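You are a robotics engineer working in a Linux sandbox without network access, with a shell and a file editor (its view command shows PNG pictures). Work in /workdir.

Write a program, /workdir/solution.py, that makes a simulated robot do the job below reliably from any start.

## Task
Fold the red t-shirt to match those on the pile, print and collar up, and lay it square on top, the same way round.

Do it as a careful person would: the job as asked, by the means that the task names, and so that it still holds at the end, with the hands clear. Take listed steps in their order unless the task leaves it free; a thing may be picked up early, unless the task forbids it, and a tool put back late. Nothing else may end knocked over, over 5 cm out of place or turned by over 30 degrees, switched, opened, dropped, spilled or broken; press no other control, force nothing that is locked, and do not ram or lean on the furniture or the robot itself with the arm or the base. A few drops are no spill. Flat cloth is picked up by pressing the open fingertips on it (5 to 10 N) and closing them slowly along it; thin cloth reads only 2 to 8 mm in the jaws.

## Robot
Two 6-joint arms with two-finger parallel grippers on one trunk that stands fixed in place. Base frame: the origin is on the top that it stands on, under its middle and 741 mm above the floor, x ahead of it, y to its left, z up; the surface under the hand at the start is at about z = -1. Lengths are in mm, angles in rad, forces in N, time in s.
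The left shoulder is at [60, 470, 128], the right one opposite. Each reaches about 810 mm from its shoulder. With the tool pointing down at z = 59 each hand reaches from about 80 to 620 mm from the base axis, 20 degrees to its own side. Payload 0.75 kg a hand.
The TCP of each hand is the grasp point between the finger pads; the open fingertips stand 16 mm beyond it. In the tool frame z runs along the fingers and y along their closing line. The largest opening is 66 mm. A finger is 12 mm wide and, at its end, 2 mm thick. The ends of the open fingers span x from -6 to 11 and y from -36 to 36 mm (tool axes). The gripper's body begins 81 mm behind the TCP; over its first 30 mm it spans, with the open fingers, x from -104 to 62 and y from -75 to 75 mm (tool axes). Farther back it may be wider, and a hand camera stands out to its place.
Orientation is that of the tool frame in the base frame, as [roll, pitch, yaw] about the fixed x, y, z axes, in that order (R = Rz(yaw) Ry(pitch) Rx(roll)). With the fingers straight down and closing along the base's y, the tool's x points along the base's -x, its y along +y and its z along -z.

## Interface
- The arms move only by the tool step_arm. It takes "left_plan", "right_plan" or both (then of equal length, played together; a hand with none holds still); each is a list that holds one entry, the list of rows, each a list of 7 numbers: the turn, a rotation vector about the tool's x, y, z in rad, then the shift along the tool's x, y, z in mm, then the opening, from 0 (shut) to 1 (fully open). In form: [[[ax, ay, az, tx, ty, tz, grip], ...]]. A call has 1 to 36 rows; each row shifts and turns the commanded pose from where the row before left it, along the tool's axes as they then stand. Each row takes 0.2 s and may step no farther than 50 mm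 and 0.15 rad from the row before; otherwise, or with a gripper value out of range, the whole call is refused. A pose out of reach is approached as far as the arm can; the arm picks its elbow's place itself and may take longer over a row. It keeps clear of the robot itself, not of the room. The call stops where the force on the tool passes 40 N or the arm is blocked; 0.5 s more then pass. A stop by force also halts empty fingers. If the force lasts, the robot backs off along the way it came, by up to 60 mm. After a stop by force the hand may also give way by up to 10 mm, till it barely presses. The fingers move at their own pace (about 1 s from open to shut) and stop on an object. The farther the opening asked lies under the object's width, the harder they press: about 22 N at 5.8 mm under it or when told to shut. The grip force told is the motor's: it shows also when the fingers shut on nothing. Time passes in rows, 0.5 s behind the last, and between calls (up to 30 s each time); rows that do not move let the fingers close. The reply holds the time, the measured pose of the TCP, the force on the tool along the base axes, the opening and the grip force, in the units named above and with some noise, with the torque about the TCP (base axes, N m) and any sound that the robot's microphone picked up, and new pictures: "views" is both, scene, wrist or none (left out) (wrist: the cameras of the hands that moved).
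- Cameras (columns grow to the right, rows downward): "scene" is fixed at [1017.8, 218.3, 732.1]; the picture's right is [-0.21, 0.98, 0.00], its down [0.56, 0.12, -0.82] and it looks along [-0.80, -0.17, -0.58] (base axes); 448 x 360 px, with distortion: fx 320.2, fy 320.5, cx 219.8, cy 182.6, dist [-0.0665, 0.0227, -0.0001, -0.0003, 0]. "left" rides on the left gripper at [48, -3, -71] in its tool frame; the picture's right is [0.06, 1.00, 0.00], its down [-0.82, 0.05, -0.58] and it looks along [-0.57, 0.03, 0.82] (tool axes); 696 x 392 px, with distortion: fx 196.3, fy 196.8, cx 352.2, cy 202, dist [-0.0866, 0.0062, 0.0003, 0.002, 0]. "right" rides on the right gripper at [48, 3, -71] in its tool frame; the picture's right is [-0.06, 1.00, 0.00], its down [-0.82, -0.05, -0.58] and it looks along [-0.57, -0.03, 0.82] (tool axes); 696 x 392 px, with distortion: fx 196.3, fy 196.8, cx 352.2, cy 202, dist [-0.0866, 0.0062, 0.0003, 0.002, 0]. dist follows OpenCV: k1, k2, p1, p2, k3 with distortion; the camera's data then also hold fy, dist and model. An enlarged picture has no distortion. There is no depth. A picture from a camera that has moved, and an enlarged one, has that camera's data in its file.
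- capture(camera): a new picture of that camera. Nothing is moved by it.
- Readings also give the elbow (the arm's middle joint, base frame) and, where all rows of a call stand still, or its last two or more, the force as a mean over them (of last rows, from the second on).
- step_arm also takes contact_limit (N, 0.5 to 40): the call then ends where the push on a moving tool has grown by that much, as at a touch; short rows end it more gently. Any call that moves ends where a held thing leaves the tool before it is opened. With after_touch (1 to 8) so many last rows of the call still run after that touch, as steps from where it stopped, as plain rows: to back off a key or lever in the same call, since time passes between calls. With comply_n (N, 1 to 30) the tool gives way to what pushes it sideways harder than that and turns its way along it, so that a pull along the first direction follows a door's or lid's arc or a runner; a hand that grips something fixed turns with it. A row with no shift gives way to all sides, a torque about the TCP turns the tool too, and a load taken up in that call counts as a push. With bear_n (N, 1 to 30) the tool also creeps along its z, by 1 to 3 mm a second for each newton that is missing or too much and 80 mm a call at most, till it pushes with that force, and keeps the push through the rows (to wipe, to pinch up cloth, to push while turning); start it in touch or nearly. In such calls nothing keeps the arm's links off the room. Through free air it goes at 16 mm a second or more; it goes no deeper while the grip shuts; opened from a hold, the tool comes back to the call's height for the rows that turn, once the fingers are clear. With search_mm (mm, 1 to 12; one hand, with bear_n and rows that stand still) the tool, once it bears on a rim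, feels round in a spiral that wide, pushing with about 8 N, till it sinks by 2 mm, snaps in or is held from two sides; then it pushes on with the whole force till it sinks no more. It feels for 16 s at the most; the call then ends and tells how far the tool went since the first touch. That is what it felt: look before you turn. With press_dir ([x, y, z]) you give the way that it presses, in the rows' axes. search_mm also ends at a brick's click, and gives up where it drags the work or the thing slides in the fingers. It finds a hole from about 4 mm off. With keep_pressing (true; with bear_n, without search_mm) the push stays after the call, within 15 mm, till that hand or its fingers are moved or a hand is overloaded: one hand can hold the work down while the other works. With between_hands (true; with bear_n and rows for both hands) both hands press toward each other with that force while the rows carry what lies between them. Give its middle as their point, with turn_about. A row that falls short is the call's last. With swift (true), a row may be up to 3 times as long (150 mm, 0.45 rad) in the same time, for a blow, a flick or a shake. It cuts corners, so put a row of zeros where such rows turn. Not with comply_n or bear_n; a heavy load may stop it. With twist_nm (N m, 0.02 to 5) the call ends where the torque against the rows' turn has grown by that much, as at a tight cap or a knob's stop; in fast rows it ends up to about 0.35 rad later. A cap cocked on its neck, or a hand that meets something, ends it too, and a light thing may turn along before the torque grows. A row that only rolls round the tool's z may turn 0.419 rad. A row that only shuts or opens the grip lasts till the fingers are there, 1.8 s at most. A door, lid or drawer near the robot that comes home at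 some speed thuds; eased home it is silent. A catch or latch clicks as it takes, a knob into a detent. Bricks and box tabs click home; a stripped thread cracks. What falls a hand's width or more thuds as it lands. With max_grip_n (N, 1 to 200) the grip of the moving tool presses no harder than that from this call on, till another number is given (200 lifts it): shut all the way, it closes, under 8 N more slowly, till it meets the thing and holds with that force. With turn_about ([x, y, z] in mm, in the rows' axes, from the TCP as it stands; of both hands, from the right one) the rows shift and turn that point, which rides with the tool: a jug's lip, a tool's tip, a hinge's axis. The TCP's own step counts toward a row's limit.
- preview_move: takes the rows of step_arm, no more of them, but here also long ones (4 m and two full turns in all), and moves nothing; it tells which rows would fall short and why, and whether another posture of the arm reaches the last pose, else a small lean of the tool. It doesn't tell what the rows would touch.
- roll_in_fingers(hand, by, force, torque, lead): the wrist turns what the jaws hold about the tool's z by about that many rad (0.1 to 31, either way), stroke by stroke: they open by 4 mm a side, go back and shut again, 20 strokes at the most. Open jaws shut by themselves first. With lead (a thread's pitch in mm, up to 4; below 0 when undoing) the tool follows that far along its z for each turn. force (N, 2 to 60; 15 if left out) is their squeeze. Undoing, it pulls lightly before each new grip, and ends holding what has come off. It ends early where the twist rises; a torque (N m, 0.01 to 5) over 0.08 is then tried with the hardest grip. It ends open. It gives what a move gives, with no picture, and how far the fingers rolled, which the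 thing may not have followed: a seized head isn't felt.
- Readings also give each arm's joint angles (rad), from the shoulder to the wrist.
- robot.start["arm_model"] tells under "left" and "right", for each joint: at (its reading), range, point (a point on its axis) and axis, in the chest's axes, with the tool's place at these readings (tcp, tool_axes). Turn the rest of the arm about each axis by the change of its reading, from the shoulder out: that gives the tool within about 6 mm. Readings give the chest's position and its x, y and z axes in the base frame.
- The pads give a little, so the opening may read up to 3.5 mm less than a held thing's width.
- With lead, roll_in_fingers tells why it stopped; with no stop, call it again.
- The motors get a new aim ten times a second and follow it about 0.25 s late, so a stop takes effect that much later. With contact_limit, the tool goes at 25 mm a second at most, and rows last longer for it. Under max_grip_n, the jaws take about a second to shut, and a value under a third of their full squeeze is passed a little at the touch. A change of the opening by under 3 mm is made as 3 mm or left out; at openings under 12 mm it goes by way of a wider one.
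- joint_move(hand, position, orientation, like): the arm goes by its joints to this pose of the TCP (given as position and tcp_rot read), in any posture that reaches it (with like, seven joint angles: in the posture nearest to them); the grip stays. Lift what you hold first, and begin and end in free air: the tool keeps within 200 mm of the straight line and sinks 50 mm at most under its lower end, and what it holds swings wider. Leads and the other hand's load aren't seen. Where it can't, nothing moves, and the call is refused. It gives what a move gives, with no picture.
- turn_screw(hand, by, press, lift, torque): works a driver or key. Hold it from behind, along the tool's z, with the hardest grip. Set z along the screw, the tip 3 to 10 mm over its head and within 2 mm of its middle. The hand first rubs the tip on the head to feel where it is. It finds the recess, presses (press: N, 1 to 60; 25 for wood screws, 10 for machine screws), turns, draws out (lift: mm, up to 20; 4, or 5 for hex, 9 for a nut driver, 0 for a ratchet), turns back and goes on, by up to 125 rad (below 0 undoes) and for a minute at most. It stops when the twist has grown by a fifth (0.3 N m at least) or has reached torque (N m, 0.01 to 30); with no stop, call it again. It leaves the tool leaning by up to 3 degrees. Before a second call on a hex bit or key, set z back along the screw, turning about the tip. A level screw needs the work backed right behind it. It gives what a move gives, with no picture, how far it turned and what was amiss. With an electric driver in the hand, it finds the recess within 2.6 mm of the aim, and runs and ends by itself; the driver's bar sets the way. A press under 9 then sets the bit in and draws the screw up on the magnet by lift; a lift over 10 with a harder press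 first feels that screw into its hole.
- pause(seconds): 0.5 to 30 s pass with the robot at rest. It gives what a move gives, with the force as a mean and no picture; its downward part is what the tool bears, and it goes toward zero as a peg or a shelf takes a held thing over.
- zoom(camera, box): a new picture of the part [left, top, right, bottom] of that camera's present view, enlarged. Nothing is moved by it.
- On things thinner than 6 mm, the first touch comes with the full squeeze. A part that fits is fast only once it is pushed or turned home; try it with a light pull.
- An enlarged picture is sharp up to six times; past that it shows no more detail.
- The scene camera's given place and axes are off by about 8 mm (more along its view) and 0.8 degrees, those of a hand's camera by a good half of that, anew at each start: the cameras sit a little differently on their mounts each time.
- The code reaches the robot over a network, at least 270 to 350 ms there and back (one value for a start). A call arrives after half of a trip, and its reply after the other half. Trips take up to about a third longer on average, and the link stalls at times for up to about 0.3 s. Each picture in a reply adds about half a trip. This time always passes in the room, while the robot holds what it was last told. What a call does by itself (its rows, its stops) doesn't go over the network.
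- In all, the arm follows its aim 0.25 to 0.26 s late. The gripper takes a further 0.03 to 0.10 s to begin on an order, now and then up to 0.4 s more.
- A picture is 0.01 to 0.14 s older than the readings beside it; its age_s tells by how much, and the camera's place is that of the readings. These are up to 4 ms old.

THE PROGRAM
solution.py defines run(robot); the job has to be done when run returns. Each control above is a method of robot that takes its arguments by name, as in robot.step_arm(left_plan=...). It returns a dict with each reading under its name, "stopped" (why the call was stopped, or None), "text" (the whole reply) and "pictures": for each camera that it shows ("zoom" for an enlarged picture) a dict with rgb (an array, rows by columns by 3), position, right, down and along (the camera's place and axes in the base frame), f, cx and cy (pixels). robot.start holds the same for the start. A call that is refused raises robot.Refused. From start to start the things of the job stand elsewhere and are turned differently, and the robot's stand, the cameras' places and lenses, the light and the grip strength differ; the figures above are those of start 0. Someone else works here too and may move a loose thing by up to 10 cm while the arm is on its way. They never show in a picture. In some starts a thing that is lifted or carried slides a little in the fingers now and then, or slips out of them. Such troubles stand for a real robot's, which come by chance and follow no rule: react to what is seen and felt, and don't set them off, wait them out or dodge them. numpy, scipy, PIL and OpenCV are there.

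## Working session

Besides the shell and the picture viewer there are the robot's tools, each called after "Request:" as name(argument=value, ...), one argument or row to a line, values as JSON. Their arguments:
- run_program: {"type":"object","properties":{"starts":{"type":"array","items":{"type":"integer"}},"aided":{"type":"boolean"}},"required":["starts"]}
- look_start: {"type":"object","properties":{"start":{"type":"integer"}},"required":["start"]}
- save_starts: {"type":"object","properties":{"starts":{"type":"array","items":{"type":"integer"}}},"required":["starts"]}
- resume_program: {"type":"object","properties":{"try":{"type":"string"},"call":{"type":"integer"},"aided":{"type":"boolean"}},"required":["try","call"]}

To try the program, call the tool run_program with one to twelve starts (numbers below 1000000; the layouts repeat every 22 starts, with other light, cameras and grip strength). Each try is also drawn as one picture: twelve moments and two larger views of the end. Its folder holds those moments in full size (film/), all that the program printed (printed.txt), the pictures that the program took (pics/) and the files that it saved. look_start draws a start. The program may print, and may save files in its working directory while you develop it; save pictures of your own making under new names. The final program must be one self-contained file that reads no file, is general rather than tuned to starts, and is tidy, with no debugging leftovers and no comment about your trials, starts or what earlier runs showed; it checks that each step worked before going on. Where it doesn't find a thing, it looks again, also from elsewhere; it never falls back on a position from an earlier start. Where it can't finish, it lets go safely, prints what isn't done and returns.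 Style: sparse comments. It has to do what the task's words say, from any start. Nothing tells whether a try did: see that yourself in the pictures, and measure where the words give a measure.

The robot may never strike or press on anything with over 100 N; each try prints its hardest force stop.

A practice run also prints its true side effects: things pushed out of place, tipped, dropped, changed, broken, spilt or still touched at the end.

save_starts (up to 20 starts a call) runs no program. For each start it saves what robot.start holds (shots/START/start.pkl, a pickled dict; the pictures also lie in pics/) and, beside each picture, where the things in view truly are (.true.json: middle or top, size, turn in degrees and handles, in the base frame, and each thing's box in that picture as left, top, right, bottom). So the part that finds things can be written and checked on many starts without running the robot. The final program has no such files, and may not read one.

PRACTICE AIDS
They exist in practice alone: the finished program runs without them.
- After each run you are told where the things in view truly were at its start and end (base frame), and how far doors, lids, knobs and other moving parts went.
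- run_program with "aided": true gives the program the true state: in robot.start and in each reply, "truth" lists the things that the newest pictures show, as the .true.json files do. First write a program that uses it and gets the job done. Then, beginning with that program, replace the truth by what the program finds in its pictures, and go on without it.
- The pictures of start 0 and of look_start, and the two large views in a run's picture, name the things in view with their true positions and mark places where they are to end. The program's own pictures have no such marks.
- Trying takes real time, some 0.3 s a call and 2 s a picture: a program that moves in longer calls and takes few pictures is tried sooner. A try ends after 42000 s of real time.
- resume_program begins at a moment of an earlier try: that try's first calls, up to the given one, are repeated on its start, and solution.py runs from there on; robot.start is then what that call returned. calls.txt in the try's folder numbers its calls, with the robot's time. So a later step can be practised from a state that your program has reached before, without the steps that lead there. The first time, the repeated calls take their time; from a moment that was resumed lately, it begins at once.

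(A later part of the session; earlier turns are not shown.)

```bash
cd /workdir && sed -n 1,420p src/d_job.py
```

```text
# ---------------------------------------------------------------- the steps of the job

SLEEVE, SHOULDER_TIP, SHOULDER_SLOPE, PRINT_UP = 85.0, 397.0, 0.64, 314.0
COLLAR_LINE = np.r_[np.linspace([0, BODY_LENGTH - 10], [-200, BODY_LENGTH - 10], 5), [[-260, 410], [-330, 370]]]
GYRATION = 90.0
AWAY, BACK = 1, -1
MOST_STEPS, MOST_SETBACKS = 30, 6


def partly(yaws, grips, share):
    """The hands' yaws when they have made only a share of their turns."""
    return {h: yaws[h] - (1 - share) * grip.turn for h, grip in grips.items()}


class Job(Bench):
    """Shakes the shirt out, spreads it, folds both sides in, folds it in half and stacks it."""

    def __init__(self, robot):
        super().__init__(robot)
        self.collar_way = None
        self.folds = self.turns = 0
        self.leniency = 1.0
        self.shaken_by, self.failed_pushes = [], []
        self.flaw = None

    @property
    def hands(self):
        """The hand on the pile's side, and the other one."""
        return HANDS if self.pile.centre[1] > 0 else HANDS[::-1]

    @property
    def packet_length(self):
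        """The pile's top face, which is what is measured, ends short of its rounded edges."""
        return self.pile.length + 17

    @property
    def flap(self):
        """How much narrower the first fold makes the shirt."""
        return (BODY_WIDTH - self.pile.width) / 2 + 5

    @property
    def print_area(self):
        return area((self.ink > 0.4) & self.mask)

    def take(self, grips, *legs, **limits):
        """Pinches the cloth, unless the arms could not carry it along the legs."""
        states = self.plan(grips, *legs, **limits)
        if states:
            self.pinch(states, grips)
            self.collar_way, self.folds = None, 0
        return bool(states)

    def handle(self, grips, *legs, **release):
        if not self.take(grips, *legs):
            return False
        for leg in legs:
            self.carry(*leg(self.yaws))
        self.let_go(**release)
        return True

    def tip_pairs(self):
        """Pairs of tips for the left and right hand. Sleeves and hem corners lie far apart and away from the print."""
        ink = sum(cloth_map(self.views, self.level + z)[1] for z in (10, 25, 40)) * morph(self.mask, cv2.MORPH_DILATE, 10)
        near_print = cv2.GaussianBlur(ink, (0, 0), 45 / CELL)
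        near_print /= near_print.max() + 1e-3
        to_collar = np.zeros(2) if self.collar_way is None else heading(self.collar_way)

        def merit(pair):
            left, right = pair
            apart = left[0] - right[0]
            spent = any(np.linalg.norm(tip[0] - p) < 80 for tip in pair for p in self.shaken_by[:1])
            return (np.linalg.norm(apart) + 20 * unit(apart)[1] + (left[0] + right[0]) @ to_collar - 400 * spent
                    - 300 * (left[2] + right[2]) - 330 * sample(near_print, [left[0], right[0]]).sum())

        pairs = [p for p in itertools.permutations(tips(self.mask), 2) if unit(p[0][0] - p[1][0])[1] > -0.3]
        dbg("pairs", [(round(merit(p)), p[0][0].round().tolist(), p[1][0].round().tolist()) for p in sorted(pairs, key=merit, reverse=True)[:3]])  #D
        return [dict(zip(HANDS, p)) for p in sorted(pairs, key=merit, reverse=True)]

    def find_place(self, angles, handed, resting, border, reaches):
        """The frame that keeps resting points on the table, a border off the pile and (hand, point, least, most) in reach."""
        origins = GRID[::3, ::3].reshape(-1, 2)
        origins = origins[(origins[:, 0] > 60) & (abs(origins[:, 1]) < 480)]
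        options = []
        for angle in angles:
            frame = Flank([0, 0], angle, handed)
            cost = 3 * np.maximum(15 - self.table_room(origins[:, None] + frame.place(resting)).min(axis=1), 0)
            if len(border):
                cost += np.maximum(45 - self.pile.distance(origins[:, None] + frame.place(border)).min(axis=1), 0) ** 2 / 100
            for hand, point, least, most in reaches:
                points = origins + frame.place(point)
                distance = reach(hand, points)
                cost += ((distance - distance.clip(least, most)) ** 2 + self.cramped(hand, points) ** 2) / 40
                cost += 0.03 * abs(distance - distance.clip(least + 60, most - 80))
            options.append(Flank(origins[cost.argmin()], angle, handed))
            options[-1].cost = cost.min() + 15 * abs(angle - np.mean(angles))
        return min(options, key=lambda frame: frame.cost)

    def lane(self, length, span, farthest, border, grips, way=AWAY):
        """A place to lay the shirt out, away from the robot or back toward it, with the next (hand, point) grips in reach."""
        inner, outer = self.hands
        reaches = [(h, [half, up], least, most) for h, half in ((inner, span / 2), (outer, -span / 2))
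                   for up, least, most in ((-20, 190, 680), (length - BITE, 230, farthest))]
        resting, angles = [[-60, 0], [60, 0], [-150, length - 5], [150, length - 5]], np.arange(-5, 56, 5)
        if way == BACK:
            resting, angles = [*resting, *border, [-150, 25]], angles + 100
        return self.find_place(-SIDE[inner] * np.radians(angles), way * SIDE[inner], resting,
                               [*border, [0, 0], [0, length / 2]], reaches + [(h, p, 245, 660) for h, p in grips])

    def across(self, lane, up, z, span, yaws, tilt=0.0):
        """A stop with the hands across a lane. Tilt lowers the one on the pile's side."""
        return self.holding({h: (*lane.place([half * np.cos(tilt), up]), z - half * np.sin(tilt))
                             for h, half in zip(self.hands, (span / 2, -span / 2))}, yaws, spread=0.65 * abs(tilt))

    def laying(self, lane, span, length, yaws):
        """Stops that lay a shirt that hangs at full length along a lane, with a pleat if the lane is short."""
        hang, pleat, ahead = BODY_LENGTH - BITE + 14, (BODY_LENGTH - length) / 2, length - 100
        return [self.across(lane, up, z, span, yaws) | {"step": step} for up, z, step in (
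            (-35, hang + 14, 12), (30, hang - 25, 14), (90, hang - 85, 25), (ahead, hang - ahead, 46),
            (ahead - pleat, hang - ahead - pleat, 46), (length - BITE, 12, 46))]

    def shake_out(self, pair, folded):
        """Lifts the shirt by two tips, holds one above the other so that it unrolls, and lays it down."""
        lane = self.lane(320, 435, 725, np.linspace([175, -40], [240, 310], 5), zip(self.hands, ([150, 0], [-150, 0])))
        aloft = Flank([320, -210 * lane.handed], 0, lane.handed)
        grips = {h: TipGrip(tip, wrap(lane.angle + SIDE[h] * np.pi / 2 - angle_of(tip[1]))) for h, tip in pair.items()}
        span = min(np.linalg.norm(grips["left"].point - grips["right"].point), 420)

        def lift(yaws):
            return [self.across(aloft, 0, 200, span, yaws), self.across(aloft, 0, 320, span, yaws, min(span / 580, 0.5))]

        def stretch(yaws):
            return [self.across(aloft, 0, 320, 425, yaws, 0.5) | {"step": 5}]

        def lay(yaws, wide=435):
            return [self.across(aloft, 0, 380, wide - 15, yaws, wide / 435)] + [self.across(lane, up, z, wide, yaws) for up, z in (
                (100, 450), (-20, 400), (-20, 330), (300, 50), (315, 30), (290, 12))]

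        dbg("shake_out", lane.corner, np.degrees(lane.angle).round(), round(lane.cost), round(span))  #D
        if not self.take(grips, lift, stretch, lay, dearest=4 if folded else 2):
            return False
        self.carry(*lift(self.yaws))
        taut = self.arms.run(stretch(self.yaws), contact_limit=15 if folded else 25)
        self.check_held(None)
        wide = np.linalg.norm((self.arms.measured("left") - self.arms.measured("right"))[:3]) - 10 if taut else 435
        stops = lay(self.yaws, wide)
        if taut:
            longer = [stops[0], self.across(lane, 0, 480, wide, self.yaws), *self.laying(lane, wide, 335, self.yaws)]
            stops = longer if self.arms.is_free(longer) else stops
        self.carry(*stops)

        # Should this not have opened the shirt, the next shake spares the tip that was held longer, or else thicker.
        ends = sorted(HANDS, reverse=True,
                      key=lambda h: (any(np.linalg.norm(pair[h][0] - p) < 80 for p in self.shaken_by), self.arms.width(h)))
        self.shaken_by = [self.arms.state[h][:2] for h in ends]
        self.let_go()
        return True

    def spread_out(self, flank, way=AWAY):
        """Hangs the shirt up by its hem, so that the shoulders fall open, and lays it out. The way decides which face is up."""
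        inner, outer = self.hands
        span = min(flank.width, BODY_WIDTH + 10) - 2 * BITE
        lanes = {length: self.lane(length, span, 660, [[170, 25], [210, 140], [160, 240], [160, length]],
                                   [(inner, [115 * way, 35]), (outer, [130 * way, length - 15])], way)
                 for length in (330, 360, 390, BODY_LENGTH)}
        length, lane = min(lanes.items(), key=lambda item: item[1].cost - 0.25 * item[0])
        leftward = SIDE[inner] * lane.out
        corners = sorted((edge_near(self.mask, flank.place([out, 0])) for out in (-BITE, BITE - flank.width)),
                         key=lambda p: -p @ leftward)
        grips = {h: EdgeGrip(p + BITE * flank.up, -flank.up, unit(p - q)) for h, p, q in zip(HANDS, corners, corners[::-1])}
        grips["left"].turn = grips["right"].turn = turn = wrap(angle_of(leftward) - angle_of(corners[0] - corners[1]))

        def lift(yaws):
            start = np.mean(corners, axis=0) + 100 * flank.up
            return [self.across(Flank(start + share * (lane.corner - start), lane.angle - (1 - share) * turn, lane.handed),
                                0, z, span, partly(yaws, grips, share)) for share, z in ((0, 250), (0.3, 440), (0.7, 490), (1, 480))]

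        dbg("spread_out", lane.corner, np.degrees(lane.angle).round(), length, round(lane.cost), round(span))  #D
        if not self.handle(grips, lift, lambda yaws: self.laying(lane, span, length, yaws),
                           brush=dict.fromkeys(HANDS, 40 * lane.up), narrow=HANDS):
            return False
        self.collar_way, self.turns, self.shaken_by = lane.angle + np.pi, 0, []
        return True

    def draw_in(self, pair):
        """Draws the shirt by one of two tips, so that they come to lie side by side between the arms."""
        spots = GRID[::4, ::4].reshape(-1, 2)
        crowded = 5 * np.maximum(50 - self.room(spots), 0)
        half = np.linalg.norm(pair["left"][0] - pair["right"][0]) / 2
        ahead = 310 + 0.5 * (310 - np.mean([tip[0][0] for tip in pair.values()]))
        goals = {h: spots[np.argmin(np.linalg.norm(spots - [ahead, half * SIDE[h] - 70 * SIDE[self.hands[0]]], axis=1) + crowded)]
                 for h in HANDS}
        middle = GRID[self.mask].mean(axis=0)
        for end in sorted(HANDS, key=lambda h: -np.linalg.norm(goals[h] - middle)):
            tip, goal = pair[end], goals[end]
            hand = min(HANDS, key=lambda h: abs(reach(h, tip[0]) - 380))
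            grip = TipGrip(tip, np.clip(wrap(angle_of(goal - middle) - angle_of(tip[1])), -1, 1))
            dbg("draw_in", tip[0], goal)  #D
            if np.linalg.norm(goal - tip[0]) > 70 and self.handle(
                    {hand: grip}, lambda yaws: [self.holding({hand: (*goal, z)}, yaws, step=35) for z in (35, 10)]):
                return True
        return False

    def folding_place(self):
        """Where the near crease should lie for folding: collar toward the pile, all later grips within reach."""
        sleeve_hand, hem_hand = self.hands
        side, seam = SIDE[sleeve_hand], self.flap - BODY_WIDTH
        resting = [[0, 0], [0, BODY_LENGTH - 25], [seam + 15, 15], [seam - SLEEVE + 35, 340]]
        reaches = [(hem_hand, [0, 0], 190, 600), (sleeve_hand, [15, BODY_LENGTH - 50], 245, 600),
                   (hem_hand, [seam + 15, BITE], 245, 600), (sleeve_hand, [seam - SLEEVE + 25, 335], 0, 660),
                   (hem_hand, [15 - self.pile.width, BODY_LENGTH - 25], 0, 570), (sleeve_hand, [-15, 280], 0, 600)]
        return self.find_place(side * np.radians(np.arange(86, 111, 4)), side, resting, COLLAR_LINE, reaches)

    def turn_over(self, flank):
        """Hangs the shirt up by a line along one side, and lays it toward the robot with its other face up.

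        What lies beyond that line falls to the upper side, so a shirt that lay print up gets its first fold this way.
        """
        sleeve_hand, hem_hand = self.hands
        goal, print_up = self.folding_place(), self.print_area > 1500
        upper, inset, hem_inset = flank, BITE, BITE
        if print_up:
            chest, inset, hem_inset = print_frame(self.ink, self.mask, flank.angle), self.flap - 10, self.flap - 17
            # Having hung by the other shoulder draws the collar toward it.
            seam = BODY_WIDTH / 2 - (18 if self.turns else 0)
            upper = Flank(chest.place([-flank.handed * seam, -PRINT_UP]), chest.angle, flank.handed)
        out, up = upper.own(GRID[self.mask]).T
        line = min(-inset, out[up > 0.8 * up.max()].max() - 20)
        top, usual = up[abs(out - line) < 3].max(), SHOULDER_TIP + SHOULDER_SLOPE * inset
        grips = {hem_hand: EdgeGrip(edge_near(self.mask, flank.place([-hem_inset, 0])) + BITE * flank.up, -flank.up),
                 sleeve_hand: EdgeGrip(upper.place([line, top - BITE - 3]), upper.way(heading(1.27)), bite=BITE + 2)}
        held = {hem_hand: BITE - 10, sleeve_hand: np.clip(top - 6, usual - 15, 440) - BITE + 15}
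        start, mean = np.mean([g.point for g in grips.values()], axis=0) - 100 * flank.out, np.mean(list(held.values()))
        angle = angle_of(grips[sleeve_hand].point - grips[hem_hand].point)
        grips["left"].turn = grips["right"].turn = turn = wrap(goal.angle - angle)
        body = BODY_WIDTH - inset
        drop = body + SLEEVE

        def lift(yaws):
            stops = []
            for share, z in ((0, 180), (0.25, drop - 60), (0.5, drop + 25), (0.75, drop + 35), (1, drop + 35)):
                frame = Flank(start + share * (goal.place([-200, mean]) - start), angle + share * turn, goal.handed)
                points = {h: frame.place([0, (u - mean) * min(0.94 + share / 8, 1)]) for h, u in held.items()}
                ahead = max(150 - min(p[0] for p in points.values()), 0)
                stops.append(self.holding({h: (p[0] + ahead, p[1], z) for h, p in points.items()}, partly(yaws, grips, share)))
            return stops

        def lay(yaws):
            return [self.holding({h: (*goal.place([-away, u]), z) for h, u in held.items()}, yaws, step=step)
                    for away, z, step in ((drop + pull, drop + 35, 30), (drop + pull, drop + 12, 8), (body + pull, body, 22),
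                                          (85, 80, 35), (0, 16, 25))]

        for pull in (55, 20, -20) if print_up else (-20, -60):
            dbg("turn_over", round(line), goal.corner, np.degrees(goal.angle).round(), round(goal.cost), pull, round(top), round(usual))  #D
            if self.handle(grips, lift, lay, brush={hem_hand: -25 * goal.up, sleeve_hand: 25 * goal.up}):
                self.collar_way, self.folds, self.turns = goal.angle, int(print_up), self.turns + 1
                return True
        return False

    def fold_side(self, flank):
        """Folds the second side in by its hem corner and cuff, so that the shirt is as wide as the pile."""
        sleeve_hand, hem_hand = self.hands
        out, up = flank.own(GRID[self.mask]).T
        cuff = flank.place([out.max() - 38, up[abs(out - out.max() + 25) < 5].mean()])
        grips = {hem_hand: EdgeGrip(edge_near(self.mask, flank.place([0, BITE])) - BITE * flank.out, flank.out, -flank.up),
                 sleeve_hand: EdgeGrip(cuff, flank.out, bite=34)}
        held = {h: flank.own(grip.point) for h, grip in grips.items()}
        rungs = np.arange(30, flank.length - 50, 10)
        slope, far = theilslopes([out[abs(up - r) < 5].min() for r in rungs], rungs, method="joint")[:2]
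        creases = {h: far + slope * p[1] + self.pile.width for h, p in held.items()}
        held[sleeve_hand][1] += 6

        def swing(yaws):
            return [self.holding({h: (*flank.place([creases[h] + (p[0] - creases[h]) * np.cos(angle), p[1]]),
                                      18 + 12 * (h == sleeve_hand) * angle / np.pi + 0.7 * (p[0] - creases[h]) * np.sin(angle))
                                  for h, p in held.items()}, yaws, 0.16 * angle * flank.out, step=30)
                    for angle in np.radians([50, 90, 130, 160, 180])]

        dbg("fold_side", held, creases)  #D
        if not self.handle(grips, swing, brush={hem_hand: -38 * flank.out, sleeve_hand: -28 * flank.out}, narrow=[hem_hand]):
            return False
        self.collar_way, self.folds = flank.angle, 2
        return True

    def sides_at(self, box, up):
        """Where the shirt's two sides lie across a box."""
        own = box.own(GRID[self.mask])
        return np.percentile(own[abs(own[:, 1] - up) < 8, 0], [0.5, 99.5])

    def fold_in_half(self, strip, hands, shift):
        """Lifts the shoulders, which draws the hem within reach, and lays them a little beyond it."""
        own, bite, jut = strip.own(GRID[self.mask]), 36, 2 * self.packet_length + 64 - strip.length
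        collar, hem = np.percentile(own[:, 1], 99.8), -strip.length / 2
        near_first = sorted(self.sides_at(strip, collar - 65) + [17, -17], key=lambda a: a * strip.across[0])
        held = {h: np.array([a, own[abs(own[:, 0] - a) < 4, 1].max() - bite]) for h, a in zip(hands, near_first)}
        grips = {h: EdgeGrip(strip.place(p), strip.up, bite=bite, leeway=0.3) for h, p in held.items()}
        line, shift = np.mean([p[1] for p in held.values()]), shift * np.sign(strip.across[0])
        fold_edge = np.linspace([-strip.width / 2, (hem + collar - jut) / 2], [strip.width / 2, (hem + collar - jut) / 2], 7)
        draw = next(d for d in range(0, 355, 5) if self.pile.distance(strip.place(fold_edge + [0, d])).min() < 32
                    or max(reach(h, strip.place([p[0], hem + d])) for h, p in held.items()) < 585 or d == 350
                    or max(reach(h, strip.place(p + [0, d - 135])) for h, p in held.items()) > 750 and d > 150)

        def at(aside, up, z, slope, yaws, lean=0.0):
            """A stop for the middle of the line between the hands, where the cloth rises toward the collar by slope."""
            return self.holding({h: (*strip.place([1.047 * p[0] + aside, up + (p[1] - line) * np.cos(slope)]),
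                                     z + (p[1] - line) * np.sin(slope)) for h, p in held.items()}, yaws, lean * strip.up, step=31)

        def lift(yaws):
            return [at(shift / 2, line, 100, 0.7, yaws), at(shift, line + draw - 125, 225, 1.2, yaws)]

        def lay(yaws, end=hem + draw, aside=shift):
            return [at(aside + (shift - aside) * back / 290, end - jut + collar - line + back, z, slope, yaws, lean)
                    for back, z, slope, lean in ((275, 110, 1.9, 0), (110, 100, 2.6, 0.1), (25, 60, 2.95, 0.2), (0, 27, np.pi, 0.3))]

        dbg("fold_in_half", strip.centre.round(), round(strip.width), round(strip.length), collar, held, draw, jut)  #D
        if not self.take(grips, lift, lay):
            return False
        self.carry(*lift(self.yaws), views="both")
        across, up = strip.own(GRID[cloth_map(self.pictures(), self.level + 8)[0]]).T
        near_hem, end, aside = (abs(across - shift / 2) < strip.width / 2 + 35) & (abs(up - hem - draw) < 90), hem + draw, shift
        if area(near_hem) > 3000:
            end = np.percentile(up[near_hem], 4)
            sides = np.percentile(across[near_hem & (up < end + 50)], [2, 98])
            aside = sides.mean() - np.mean(near_first) if abs(np.ptp(sides) - strip.width) < 30 else shift
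        dbg("hem end", hem + draw, end, aside)  #D
        dbg_map("drawn", self.pictures(), self.level + 8, [cloth_map(self.pictures(), self.level + 8)[0]], [strip.place([[-120, end], [120, end]])])  #D
        self.carry(*lay(self.yaws, end, aside))
        self.let_go(dict.fromkeys(HANDS, -45 * strip.up))
        self.collar_way, self.folds = strip.angle + np.pi, 3
        return True

    def stack(self, packet):
        """Lifts the folded shirt by both sides, near its stiff folded end, and lays it on the pile collar first."""
        pile, bite = self.pile, 42
        low, high = np.percentile(packet.own(GRID[self.mask]), [0.5, 99.5], axis=0)
        line = 80 - packet.length / 2
        sides = dict(zip(HANDS, sorted(self.sides_at(packet, line), key=lambda a: -a * pile.across[1])))
        grips = {h: LayerGrip(packet.place([a - np.sign(a) * bite, line]), np.sign(a) * packet.across, bite=bite, leeway=0.3)
                 for h, a in sides.items()}
        grips["left"].turn = grips["right"].turn = turn = wrap(pile.angle - packet.angle)
        half = (np.ptp(list(sides.values())) + pile.width) / 4 - 24
        aside, end = [np.mean(list(sides.values())), line + 2] - (low + high) / 2
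        held = {h: np.array([aside + np.sign(a) * half, 0]) for h, a in sides.items()}
        top, hang = pile.height - self.level + 5, high[1] - line
        first = end + hang - 45
        # The hanging end drifts toward the outstretched arm.
        askew = Box(pile.centre + [0, 6 * SIDE[self.hands[0]]], pile.angle)

        def over(frame, up, z, yaws, pitch=0.0, step=30):
            return self.holding({h: (*frame.place(p + [0, up]), z) for h, p in held.items()},
                                yaws, -pitch * frame.up, LayerGrip.tilt, step=step)

        def lift(yaws):
            start = packet.place([0, line + 0.25 * hang])
            return [over(Box(start + share * (askew.place([0, first]) - start), packet.angle + share * turn), 0,
                         top + hang + 20, partly(yaws, grips, share)) for share in np.linspace(0, 1, 5)]

        def touch(yaws):
            return [over(askew, up, top + z, yaws, pitch) for up, z, pitch in (
                (first, hang - 15, 0), (end + 65, 95, 0.3), (end + 20, 55, 0.3))]

        def lay(yaws):
            return [over(pile, end - 2, top + 28, yaws, 0.3, 15), over(pile, end, top + 17, yaws, 0.1, 15)]

        dbg("stack", packet.centre, packet.angle, packet.width, packet.length, turn, sides, round(hang), round(end))  #D
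        if not self.take(grips, lift, touch, lay):
            return False
        for h in HANDS:
            held[h] += packet.own(packet.centre + self.misses[h])
        dbg("held", held)  #D
        for leg in (lift, touch, lay):
            self.carry(*leg(self.yaws))
        self.carry({h: shifted(self.arms.state[h], self.arms.lag(h).clip([-8, -8, 0], 8)) for h in HANDS})
        self.let_go({h: 28 * np.sign(a) * pile.across for h, a in sides.items()})
        self.stacked, self.mask = True, np.zeros_like(self.mask)
        return True

    def awkwardness(self, pile):
        """By how much a pile misses the zone in which both hands can lay a shirt on it."""
        misses = []
        for h in HANDS:
            across = SIDE[h] * np.sign(pile.across[1]) * (pile.width / 2 - 30)
            spots = pile.place([[across, 70 - pile.length / 2], [across, pile.length / 2 - 35]])
            misses += [reach(h, spots) - reach(h, spots).clip([190, 215], [700, 720]), self.cramped(h, spots)]
        return np.linalg.norm(misses)

    def intrusion(self, pile):
        """How far a pile reaches into the middle of the table, which is needed for folding."""
        return max(160 - (pile.rim()[:, 1] * SIDE[self.hands[0]]).min(), 0)

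    def slides(self):
        """Arcs along which a push on one side moves the pile, as (effort, its poses, that side, the push's slant)."""
        pile = self.pile
        for face, slant, distance, turn in itertools.product(range(4), np.linspace(-0.3, 0.3, 5), range(15, 340, 15),
                                                             np.linspace(-0.9, 0.9, 19)):
            way = pile.angle + (face - 1) * np.pi / 2 + slant
            if GYRATION ** 2 * abs(turn) / distance + 110 * abs(slant) < (78, 62)[face % 2]:
                yield 0.1 * distance + 15 * abs(turn) + 20 * abs(slant), [
                    Box(pile.centre + distance * k * np.sinc(turn * k / 2 / np.pi) * heading(way + turn * k / 2),
                        pile.angle + turn * k, pile.width, pile.length) for k in np.linspace(0, 1, 5)]

    def pushing(self, poses):
        """Stops at which the open fingertips of one hand push a box through its poses, low down, or None."""
        first, way = poses[0], poses[2].own(poses[3].centre) - poses[2].own(poses[1].centre)
        inward = heading(np.round(angle_of(way) / np.pi * 2) * np.pi / 2)
        beside = GYRATION ** 2 * (poses[3].angle - poses[1].angle) * np.array([way[1], -way[0]]) / (way @ way)
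        place = beside - way * (abs(inward) @ [first.width, first.length] / 2 + 5 + beside @ inward) / (way @ inward)
        if any(np.linalg.norm(first.place(place) - spot) < 25 for spot in self.failed_pushes):
            return None
        for lean, hand, run_up in itertools.product((0.5 if self.stacked else 0.35, 0.3, 0.2, 0.6, 0.1), self.hands, (45, 28)):
            steps = [(first, run_up + 10, 90), (first, run_up, 8), *((p, 0, 8) for p in poses),
                     (poses[-1], 20, 14), (poses[-1], 30, 90)]
            ahead = bearing(hand, poses[2].place(place))
            yaw = ahead + wrap(angle_of(poses[2].place(inward) - poses[2].centre) + np.pi - ahead)
            states = [np.array([*p.place(place - back * inward), self.floor + z, yaw + p.angle - poses[2].angle,
                                *lean * (p.place(inward) - p.centre), 1]) for p, back, z in steps]
            if all(inverse(hand, s, 1) is not None for s in states[1:-1]):
                states = [reaching(hand, s[:3], s[3], 1, s[4:6]) for s in states]
                if all(arm_balls(hand, s, self.fixed) is not None for s in states):
                    return [{hand: s} for s in states]
        return None
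```

```bash
cd /workdir && sed -n 420,600p src/d_job.py
```

```text
        return None

    def shove(self, cost, both_ways=True):
        """Slides the pile to where cost is least, and from where it can be slid back. Returns False if no push helps."""
        keep_off = depth_in(self.mask)

        def crowding(poses):
            points = np.concatenate([p.rim() for p in poses])
            return max(25 - self.table_room(points).min(), 0) + max(35 + sample(keep_off, points).max(), 0)

        present = cost(self.pile)
        options = [(cost(poses[-1]) + effort + 3 * crowding(poses[2:]), poses)
                   for effort, poses in self.slides() if cost(poses[-1]) < present - 18]
        for _, poses in sorted(options, key=lambda o: o[0])[:300]:
            stops = self.pushing(poses)
            if stops and sample(keep_off, [s[:2] for stop in stops for s in stop.values()]).max() < -45 and (
                    not both_ways or self.pushing(poses[::-1])):
                dbg("shove", stops[2], round(present), round(cost(poses[-1])), poses[-1].centre.round(), np.degrees(poses[-1].angle).round())  #D
                self.arms.travel({h: self.aside(h) for h in HANDS} | stops[0], views="both")
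                self.check_unmoved(self.pictures())
                push = [stop | {"step": step} for stop, step in zip(stops[1:], (22, 18, 22, 22, 22, 12, 8, 22))]
                self.failed_pushes += [s[:2] for s in stops[2].values()]
                if self.arms.would_fall_short(push):
                    dbg("PREVIEW short")  #D
                    continue
                self.arms.move(*push)
                self.failed_pushes.pop()
                self.set_pile(lost := self.pile.carried_to(poses[-1]))
                self.look(poses[-1].centre)
                if self.pile is lost:
                    raise Setback("the pile is not where it was pushed")
                return True
        return False

    def shove_until(self, cost, enough, **options):
        for _ in range(4):
            if cost(self.pile) < enough or not self.shove(cost, **options):
                break

    def clear_folding_place(self):
        if self.intrusion(self.pile) > 45:
            self.shove(lambda pile: self.intrusion(pile) + 0.6 * self.awkwardness(pile))

    def misplacement(self, pile, slack=1):
        return np.hypot(np.linalg.norm(pile.centre - self.home.centre) / slack, 100 * wrap(pile.angle - self.home.angle))

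    def put_pile_back(self):
        """Slides the pile to where it stood, short of touching the robot. Turning it on the spot takes a detour."""
        for slack in (1, 5, 1):
            self.shove_until(lambda pile: self.misplacement(pile, slack) + 1.5 * max(22 - robot_room(pile.rim()).min(), 0),
                             31, both_ways=False)

    def inspect(self):
        """Checks the shirt on the pile. One that lies badly is taken off again, as long as patience lasts."""
        self.flaw = "the shirt on the pile could not be checked"
        self.look(self.pile.centre, track_pile=False)
        pile = self.pile
        top = folded_top(self.views, self.cloth & (pile.distance(GRID) < 80), self.level, angle=pile.angle)
        dbg_map("end", self.views, pile.height + 20, [], [pile])  #D
        if top is None:
            self.flaw = "the shirt on the pile shows no print"
        else:
            low, high = np.percentile(pile.own(GRID[top.mask]), [0.3, 99.7], axis=0)
            beyond = np.array([-low, high]) - [pile.width / 2, pile.length / 2]
            dbg("TOP", pile.own(top.centre).round(), round(top.width), round(top.length), np.degrees(wrap(top.angle - pile.angle)).round(), top.height - self.level, (pile.own(top.print) - pile.own(pile.print)).round(), beyond.T.ravel().round())  #D
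            square = -28 < beyond.min() and beyond.max() < 28 and abs(wrap(top.angle - pile.angle)) < 0.22
            self.flaw = None if square else "the shirt does not lie square on the pile"
        if self.flaw and self.leniency < 1.5:
            self.leniency += 0.2
            ways = {h: SIDE[h] * np.sign(pile.across[1]) for h in HANDS}
            shoulders = {h: (pile.place([way * (pile.width / 2 - 30), pile.length / 2 - 40]), unit(way * pile.across + pile.up))
                         for h, way in ways.items()}
            self.stacked = False
            self.stacked = not self.shake_out(shoulders, True)
        if self.stacked and top:
            pile.height, pile.mask = top.height, top.mask
            self.set_pile(pile)

    def is_tidy(self, box, far):
        """Whether the folds made so far came out as they should."""
        if self.folds == 1:
            misses = [(far.width + self.flap - BODY_WIDTH + 5) / 33, (far.length - BODY_LENGTH) / 35] if far.whole else [np.inf]
        else:
            size, play = (([self.pile.width - 8, BODY_LENGTH - 5], [22, 38]) if self.folds == 2 else
                          ([self.pile.width + 1, self.packet_length], [18, 22]))
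            misses = [*np.subtract([box.width, box.length], size) / play,
                      box.distance(outline(self.mask)).max() / 32, (area(self.mask) / (box.width * box.length) - 1) / 0.09]
        if self.folds < 3:
            misses.append(self.print_area / 600)
        elif self.print_area > 6000:
            misses.append(box.own(GRID[(self.ink > 0.4) & self.mask].mean(axis=0))[0] / 30)
        else:
            return False
        dbg("tidy", self.folds, np.round(misses, 2))  #D
        return np.abs(misses).max() < self.leniency

    def fold_on(self):
        """Makes the next fold. Turning the shirt over undoes an untidy one. Returns False if neither is possible."""
        box = fit_box(self.mask, self.collar_way)
        far = flank_of(self.mask, box, -SIDE[self.hands[0]])
        dbg("box", self.folds, box.centre.round(), np.degrees(box.angle).round(), round(box.width), round(box.length), "ink", self.print_area, "far", {k: np.round(v * 1.0, 2).tolist() for k, v in vars(far).items() if k in "corner angle width length whole"})  #D
        if not self.folds:
            if self.print_area < 1500 and far.straight and far.width > BODY_WIDTH - 45 and far.up[0] < -0.5 and self.spread_out(far, BACK):
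                return True
        elif not self.is_tidy(box, far):
            self.leniency += 0.1
        elif self.folds == 1 and self.fold_side(far):
            return True
        elif self.folds == 2 and any(self.fold_in_half(box, hands, shift)
                                     for hands in (self.hands, self.hands[::-1]) for shift in (0, 25, 50)):
            return True
        elif self.folds == 3:
            self.shove_until(self.awkwardness, 30)
            if self.stack(fit_box(self.mask, box.angle)):
                self.inspect()
                return True
        patience = 6 if self.print_area > 1500 else 3
        spread = self.folds == 2 or area(self.mask) > 0.62 * BODY_WIDTH * BODY_LENGTH
        return spread and box.length > BODY_LENGTH - 120 and self.turns < patience and self.turn_over(far)

    def next_step(self):
        """Does what the shirt's present shape calls for."""
        if not self.mask.any():
            self.interpret(self.tour(SURVEY + OVERVIEW))
        if not self.mask.any():
            raise Setback("no shirt in view")
        if self.folds < 3:
            self.clear_folding_place()
        found = flanks(self.mask, (self.ink > 0.4) & self.mask) if self.folds < 2 else []
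        if self.collar_way is not None and found and found[0].sure and abs(wrap(found[0].angle - self.collar_way)) > 0.8:
            self.collar_way, self.folds = None, 0
        if self.collar_way is not None:
            done = self.fold_on()
        else:
            done = any(self.spread_out(flank) for flank in found if flank.doubt < (32 if self.shaken_by else 25))
        if not done and not any(self.shake_out(pair, self.folds > 0) or self.draw_in(pair) for pair in self.tip_pairs()[:4]):
            raise Setback("the shirt is out of reach")

    def attempt(self, action, *arguments):
        """Whether an action went through. If not, the hands are emptied."""
        try:
            action(*arguments)
        except (Setback, ValueError, IndexError) as setback:
            print(f"Setback: {setback}.")
            dbg("SETBACK", traceback.format_exc() if not isinstance(setback, Setback) else setback)  #D
            if not isinstance(setback, Setback):
                self.collar_way, self.folds = None, 0
            self.put_down()
            return False
        return True


def run(robot):
    job = Job(robot)
    dbg_job(job)  #D
    if not any(job.attempt(job.survey, ahead) for ahead in (0, 40, 80)):
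        print("Not done: the shirt, the pile or room to fold was not found.")
        return
    setbacks = 0
    for _ in range(MOST_STEPS):
        setbacks = 0 if job.attempt(job.next_step) else setbacks + 1
        if job.stacked or setbacks == MOST_SETBACKS:
            break
        job.attempt(job.look) or job.attempt(job.look)
        if dbg_enough(job): break  #D
    for _ in range(3):
        if job.attempt(job.put_pile_back):
            break
        job.attempt(job.look)
    job.attempt(job.arms.travel, {h: job.aside(h) for h in HANDS})
    dbg_end(job)  #D

    undone = [job.flaw if job.stacked else "the shirt does not lie folded on the pile",
              job.misplacement(job.pile) > 50 and "the pile is not back in its place"]
    print("Not done: " + "; ".join(filter(None, undone)) + "." if any(undone) else "The shirt lies folded on the pile.")
```

```bash
cd /workdir && cat src/c_work.py
```

```text
# ---------------------------------------------------------------- looking and handling

# Poses of the left hand as x, y, z, yaw and lean; the right hand mirrors them.
SURVEY = [(250, 440, 270, 0, 0), (250, 300, 280, -0.7, 0), (350, 200, 400, 0, 0.6), (330, 150, 190, 0, 0),
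          (330, 150, 190, 1.6, 0), (330, 400, 190, 1.6, 0), (250, 300, 280, 1.05, 0), (490, 320, 190, 0, 0)]
OVERVIEW = [(420, 280, 280, 0, 0), (210, 280, 290, 0, 0), (300, 200, 410, 2.1, 0.6)]
BODY_WIDTH, BODY_LENGTH = 335.0, 465.0
HOVER, BITE, EMPTY = 125.0, 29.0, 0.6


def robot_room(points):
    """How far points lie from the trunk and from the arms' base plates."""
    return np.min([np.linalg.norm(points, axis=-1) - 60, *(Box(SHOULDER[h][:2], 0, 216, 210).distance(points) for h in HANDS)], axis=0)


class TipGrip:
    """The fingers close across a tip. They lean away from the heap, narrow side to it, and so take nothing else."""

    tilt, leeway, follow, thickness, nudge = 0.0, 0.8, 0.0, (EMPTY, 6.2), 7.0

    def __init__(self, tip, turn):
        self.point, self.outward, self.turn = tip[0] - 14 * tip[1], tip[1], turn
        self.ways = [heading(angle_of(self.outward) + np.pi / 2)]

    def stance(self, way, skew):
        """Where the middle of the jaws comes down, and their opening."""
        return self.point, 0.72

    def dislike(self, yaw, lean):
        return 2 * abs(lean - 0.42) if heading(yaw) @ self.outward < 0 else 1.2 + 2 * abs(lean + 0.5)


class EdgeGrip:
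    """One finger comes down on the point, a bite inside an edge, and the other, a little lower, beside the edge.

    They close along one of the ways, give or take leeway; afterwards the hand turns by turn.
    """

    tilt, turn, follow, thickness, nudge = 0.06, 0.0, 0.0, (EMPTY, 12.0), 7.0

    def __init__(self, point, *ways, bite=BITE, leeway=0.55):
        self.point, self.ways, self.outward, self.bite, self.leeway = point, ways, ways[0], bite, leeway

    def stance(self, way, skew):
        span = (self.bite + 12) / np.cos(skew)
        return self.point + span / 2 * heading(angle_of(way) + skew), span / JAWS

    @staticmethod
    def dislike(yaw, lean):
        return 2 * abs(lean)


class LayerGrip(EdgeGrip):
    """The hand follows as it closes, so the inner finger stays put while the outer one scoops up every layer."""

    tilt, follow, thickness, nudge = 0.2, 17.0, (4.6, 14.0), 10.0


class Bench:
    """The arms, and what they know of the table, the pile and the shirt."""

    def __init__(self, robot):
        self.arms = Arms(robot)
        self.errors, self.level, self.floor = np.zeros(30), -4.0, None
        self.table, self.walled, self.fixed = None, False, STAND_BALLS
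        self.views = self.cloth = self.ink = self.mask = self.pile = self.home = self.moved = None
        self.stacked = False
        self.yaws, self.misses, self.trim = {}, {}, dict.fromkeys(HANDS, 0.0)

    def pictures(self):
        return [View(c, self.arms.reply).correct(self.errors) for c in self.arms.reply["pictures"]]

    def tour(self, poses, hands=HANDS):
        views = []
        for x, y, z, yaw, lean in poses:
            points = {h: [x, y * SIDE[h], z] for h in hands}
            self.arms.travel({h: reaching(h, p, yaw * SIDE[h], 1, lean * heading(bearing(h, p))) for h, p in points.items()},
                             views="both" if (x, y, z, yaw, lean) == poses[-1] else "wrist")
            views += self.pictures()
            if (x, y, z, yaw, lean) == OVERVIEW[1]:
                self.arms.resync()
        return views

    def survey(self, ahead):
        """Calibrates arms and cameras, and finds the table, the pile and the shirt."""
        self.errors, self.pile = np.zeros(30), None
        views = self.tour([(x + ahead, y + ahead, *rest) for x, y, *rest in SURVEY] + OVERVIEW)
        self.errors, self.level = calibrate(views)
        self.arms.set_offsets({"left": self.errors[:6], "right": self.errors[12:18]})
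        self.table = find_table(views, self.level)
        if self.table.distance(np.array([BODY_WIDTH + 40, 0])) > 0:
            raise Setback("the table ahead is too short to spread a shirt on")
        self.walled = is_walled(views, self.table, self.level)
        if self.walled:
            self.fixed = np.r_[STAND_BALLS, [[*self.table.place([0, self.table.length / 2 + 10 + 1e5]), 0, 1e5]]]
            dbg("walled")  #D
        dbg_keep("calibration", (self.errors, self.level, vars(self.table)))  #D
        latest = depth_in(cloth_map(views[-7:], self.level + 6)[0]) > 10
        dbg("stale views", [i for i, v in enumerate(views) if is_missing(v, latest, self.level)])  #D
        self.interpret([v for v in views[:-7] if not is_missing(v, latest, self.level)] + views[-7:])
        if not self.mask.any():
            raise Setback("no shirt in view")
        self.home = Box(self.pile.centre, self.pile.angle)
        self.feel_table()

    def feel_table(self):
        """Sets the fingertips gently on a bare spot, to learn at what height each hand reads the table."""
        spots = {}
        for h in HANDS:
            ring = SHOULDER[h][:2] + np.concatenate([r * heading(np.linspace(-1.5, 1.5, 41)).T for r in (290, 350, 410)])
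            room = np.min([self.room(ring), -sample(depth_in(self.mask), ring), 190 - abs(ring[:, 1] * SIDE[h] - 330) / 1.5], axis=0)
            spots[h] = np.array([*ring[room.argmax()], self.level, 0, 0, 0, 0.6])
        self.arms.travel(self.over(spots, HOVER))
        self.arms.run([{h: shifted(s, (0, 0, 14)) for h, s in spots.items()} | {"step": 25},
                       {h: shifted(s, (0, 0, -12)) for h, s in spots.items()} | {"step": 1.5}], contact_limit=25)
        felt = {h: np.clip(self.arms.measured(h)[2], self.level - 9, self.level + 3) for h in HANDS}
        dbg("felt", {h: round(z - self.level, 1) for h, z in felt.items()})  #D
        self.floor = np.mean(list(felt.values()))
        self.arms.move(self.over(spots, HOVER))

    def look(self, closely_at=None, track_pile=True):
        views = self.tour(OVERVIEW)
        if closely_at is not None:
            x, y = closely_at
            views += self.tour([(max(x + dx, 260), max(abs(y) + dy, 60), 200, 0, 0) for dx, dy in ((-40, -90), (90, 0), (-40, 90))],
                               HANDS[:1] if y > 0 else HANDS[1:])
        self.interpret(views, track_pile)

    def interpret(self, views, track_pile=True):
        self.views = views
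        self.cloth, self.ink = cloth_map(views, self.level + 6)
        if track_pile:
            self.find_pile()
        rest = blobs(morph(self.cloth & (self.pile.distance(GRID) > 12), cv2.MORPH_OPEN, 8), 12000)
        self.mask = rest[0] if rest and not self.stacked else np.zeros_like(self.cloth)
        dbg("look", _n[0], "area", area(self.mask), "pile", self.pile.centre.round(), np.degrees(self.pile.angle).round(), round(self.pile.width), round(self.pile.length), round(self.pile.height - self.level), self.pile.own(self.pile.print).round())  #D
        dbg_map("look", views, self.level + 6, [self.mask], [self.pile, self.table], [t[0] for t in tips(self.mask)] if self.mask.any() else [])  #D

    def find_pile(self):
        known = (self.pile.height, self.pile.angle) if self.pile else ()
        tops = [folded_top(self.views, blob, self.level, *known) for blob in blobs(self.cloth, 30000) if area(blob) < 90000]
        tops = [t for t in tops if t and t.height > self.level + 25 and area(t.mask ^ (t.distance(GRID) < 0)) < 0.2 * area(t.mask)
                and (self.pile is None or np.linalg.norm(t.centre - self.pile.centre) < 170)]
        if tops and self.moved == "pile":
            self.home = Box(self.home.centre + tops[0].centre - self.pile.centre, self.home.angle + tops[0].angle - self.pile.angle)
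        if tops:
            self.set_pile(tops[0])
        if self.pile is None:
            raise Setback("no pile in view")

    def set_pile(self, pile):
        self.pile = pile
        steps = np.linspace(-0.45, 0.45, 6)
        spots = pile.place(np.array(list(itertools.product(steps * pile.width, steps * pile.length))))
        self.arms.obstacles = np.r_[self.fixed, [[*p, pile.height - 36, 28] for p in spots]]

    def table_room(self, points):
        """How far points lie from the table's edge and the robot."""
        return np.minimum(-self.table.distance(points), robot_room(points))

    def room(self, points):
        return np.minimum(self.table_room(points), self.pile.distance(points) - 20)

    def cramped(self, hand, points):
        """By how much points lie too near the trunk or a wall, or too far behind the trunk, for a hand."""
        behind = np.where(points[..., 1] * SIDE[hand] > 60, 90, 120) - points[..., 0]
        wall = self.walled * (self.table.own(points)[..., 1] - self.table.length / 2 + 70)
        return np.max([160 - np.linalg.norm(points, axis=-1), behind, wall], axis=0).clip(0)

    def pinches(self, hand, grip):
        """States that set both fingertips down at a grip, as (cost, state, the arm's balls)."""
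        ahead = bearing(hand, grip.point)
        ground = self.floor + (self.pile.distance(grip.point) < 0) * (self.pile.height - self.level + 4)
        for (rank, way), turn, lean in itertools.product(enumerate(grip.ways), np.radians(np.arange(0, 360, 15)),
                                                         np.linspace(-0.8, 0.8, 17)):
            skew = wrap(2 * turn) / 2
            if abs(skew) > grip.leeway:
                continue
            yaw = ahead + wrap(angle_of(way) + np.pi / 2 + turn - ahead)
            middle, opening = grip.stance(way, skew)
            state = np.array([*middle, ground, yaw, *lean * heading(yaw) - grip.tilt * heading(angle_of(way) + skew), opening])
            balls = None if inverse(hand, shifted(state, (0, 0, 22)), 1) is None else arm_balls(hand, state, self.arms.obstacles)
            if balls is not None:
                outward = SIDE[hand] * (yaw + grip.turn)
                twist = max(abs(outward + 0.9) - 2.6, 0) + 0.05 * abs(outward - 1.2)
                yield 0.8 * rank + 0.6 * abs(skew) / grip.leeway + grip.dislike(yaw, lean) + twist, state, balls

    def apart(self, wished, least=0.0):
        """States at the wished points that are in reach, with the wrists leaning apart as far as they need to."""
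        middle = np.mean([s[:2] for s in wished.values()], axis=0)
        for kept, spread in [*itertools.product((1, 0.5, 0), least + np.arange(0, 0.7, 0.07)), (1, 0)]:
            states = {h: reaching(h, s[:3], s[3], s[6], kept * s[4:6] + spread * unit(middle - s[:2])) for h, s in wished.items()}
            if self.arms.fits(states, 22):
                break
        return states

    def holding(self, points, yaws, lean=(0, 0), spread=0.0, **pace):
        """A stop for shut hands, with heights above the table."""
        return self.apart({h: np.array([*p[:2], min(p[2] + self.floor, 235 + 1.3 * reach(h, p)), yaws[h], *lean, 0])
                           for h, p in points.items()}, spread) | pace

    def plan(self, grips, *legs, dearest=5.0):
        """The cheapest pinch from which the hands can follow the stops that the legs give for their yaws, or None."""
        options = [(sum(o[0] for o in choice), {h: o[1] for h, o in zip(grips, choice)})
                   for choice in itertools.product(*(list(self.pinches(h, g)) for h, g in grips.items()))
                   if len(choice) < 2 or gap(choice[0][2], choice[1][2]) > 18]
        idle, tried = {h: self.aside(h) for h in HANDS if h not in grips}, []
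        why = []  #D
        for cost, states in sorted(options, key=lambda o: o[0]):
            yaws = {h: s[3] + grips[h].turn for h, s in states.items()}
            if cost > dearest or len(tried) > 40 or tried.count(yaws) > 1:
                continue
            tried.append(yaws)
            try:
                stops = [self.over(states, 25)] + [stop for leg in legs for stop in leg(yaws)]
                if self.arms.is_free([self.over(states, HOVER)], idle | states) and self.arms.is_free(stops, idle | states):
                    dbg("plan", round(cost, 2), len(why), why[:1], {h: s.round(2).tolist() for h, s in states.items()})  #D
                    return states
                why.append(dbg_why(self.arms, stops, idle | states))  #D
            except Setback as e:  #D
                why.append(str(e))  #D
            except Setback:
                pass
        dbg("no plan", (len(options), [(h, g.point.round().tolist(), len(list(self.pinches(h, g)))) for h, g in grips.items()]), *[f"\n   {np.round(list(y.values()), 1)} {w}" for y, w in zip(tried, why)][::12])  #D
        return None

    @staticmethod
    def aside(hand):
        return reaching(hand, [260, 480 * SIDE[hand], 290], 0, 1)

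    def over(self, states, height, opening=None):
        return self.apart({h: shifted(s, (0, 0, height), opening) for h, s in states.items()})

    def check_unmoved(self, views):
        """Neither the shirt nor the pile may be missing where they were last seen, unless that was just looked into."""
        before, self.moved = self.moved, None
        for name, mask, height in (("pile", self.pile.mask, self.pile.height - 6), ("shirt", self.mask, self.level + 6)):
            if name != before and any(is_missing(v, mask, height) for v in views):
                self.moved = name
                raise Setback(f"the {name} has been moved")

    def close_on(self, states, grips):
        """Presses the open fingertips down, shuts them and lifts them a little. Returns why that ended early, or None."""
        arms = self.arms
        above = {h: shifted(s, (0, 0, np.sin(grips[h].tilt) * s[6] * JAWS / 2 + 14)) for h, s in states.items()}
        arms.move(self.over(states, 45), above | {"step": 16})
        down = {}
        for h, s in above.items():
            # The arm is softer the farther it reaches, so there the aim lies deeper.
            depth = (np.interp(reach(h, s), [180, 270, 400, 500, 600, 800], [-1.5, 1.7, 3.8, 5.9, 8.5, 15])
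                     - 4 * min(abs(s[4:6] @ heading(s[3])), 0.35) - np.clip(arms.lag(h)[2], -4, 1))
            down[h] = shifted(s, (*0.7 * arms.lag(h)[:2].clip(-8, 8), -14 - depth))
        arms.run([{h: shifted(s, (0, 0, self.trim[h])) for h, s in down.items()} | {"rows": 5}])
        self.misses |= {h: (arms.measured(h) - s)[:2] for h, s in states.items()}
        scooping = any(grips[h].follow for h in states)
        for again in (False, True, True):
            shut = {h: shifted(s, (*-grips[h].follow * grips[h].outward, self.trim[h] - 3 * scooping), 0) for h, s in down.items()}
            why = arms.run([shut | {"rows": 6 if scooping else 1}] + [{"rows": 4}] * (scooping or again) + [self.over(shut, 30)])
            if why is None or "force" not in why:
                break
            for h in down:
                self.trim[h] += 1.5 * (f"{h} hand" in why)
        for h in down:
            if arms.width(h) < EMPTY:
                self.trim[h] = max(self.trim[h] - 1, -2)
        return why

    def pinch(self, states, grips):
        """Takes hold of the cloth. A hand that gets too much or too little tries once more, farther out or in."""
        arms = self.arms
        arms.travel({h: self.aside(h) for h in HANDS} | self.over(states, HOVER), views="wrist")
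        dbg_map("hover", self.pictures(), self.level + 6, [self.mask], [s[:2] + np.outer([-1, 1], 33 * s[6] * heading(s[3] + np.pi / 2)) for s in states.values()])  #D
        self.check_unmoved(self.pictures())
        self.yaws = {h: s[3] + grips[h].turn for h, s in states.items()}
        why = self.close_on(states, grips)
        excess = {h: np.sign(arms.width(h) - np.clip(arms.width(h), *grips[h].thickness)) for h in states}
        shifts = {h: grips[h].nudge * excess[h] * grips[h].outward for h in states if excess[h]}
        if shifts:
            dbg("REGRIP", excess)  #D
            arms.move({h: shifted(arms.state[h], (0, 0, -10)) for h in shifts},
                      {h: shifted(states[h], (0, 0, 14)) for h in shifts} | {"rows": 4})
            why = self.close_on({h: shifted(states[h], (*shift, 0)) for h, shift in shifts.items()}, grips)
            self.misses |= {h: self.misses[h] + shift for h, shift in shifts.items()}
        self.check_held(why)

    def check_held(self, why):
        for h in self.yaws:
            if not EMPTY < self.arms.width(h) < 15:
                raise Setback(f"the {h} hand does not hold the cloth")
        if why:
            raise Setback(f"a move ended early: {why}")

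    def carry(self, *stops, **options):
        options["views"] = "both"  #D
        self.check_held(self.arms.run(stops, **options))

    def let_go(self, brush=None, narrow=()):
        """Opens the fingers, brushes the edge between them flat, and draws them out along their length."""
        states, stops = {h: self.arms.state[h] for h in self.yaws}, []
        brush = brush or dict.fromkeys(states, (0, 0))
        for shift, pace in ((lambda h, s: (0, 0, 15 * abs(tool_axes(s)[2, 1])), {}), (lambda h, s: 0, {"rows": 2}),
                            (lambda h, s: (*brush[h], 8 if h in narrow else 12), {"step": 16}),
                            (lambda h, s: -40 * tool_axes(s)[:, 2], {"step": 20}), (lambda h, s: (0, 0, HOVER - 40), {})):
            states = self.apart({h: drawn_in(h, shifted(s, shift(h, s), 0.22 if h in narrow and len(stops) < 3 else 0.45))
                                 for h, s in states.items()})
            stops.append(states | pace)
        self.arms.run(stops)
        self.yaws = {}

    def put_down(self):
        """After a setback: lowers what is still held onto the free middle of the table, and lets go."""
        states = {h: self.arms.state[h] for h in self.yaws}
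        held = [s for h, s in states.items() if self.arms.width(h) > EMPTY and s[2] > self.floor + 80]
        with contextlib.suppress(Setback):
            if held:
                shift = [300, -80 * np.sign(self.pile.centre[1])] - np.mean(held, axis=0)[:2]
                middle = np.mean(list(states.values()), axis=0)[:2]
                goals = {h: drawn_in(h, shifted(s, (*shift + 0.15 * (middle - s[:2]), 0)), 700) for h, s in states.items()}
                self.arms.run([self.holding({h: (max(s[0], 220), s[1], max(share * (s[2] - self.floor), 30)) for h, s in goals.items()},
                                            {h: s[3] for h, s in states.items()}, step=30) for share in (0.8, 0)])
            if states:
                self.let_go()
        shut = {h: shifted(self.arms.state[h], opening=0.6) for h in HANDS if self.arms.width(h) < 20}
        if shut:
            self.arms.run([shut])
        self.yaws = {}
```

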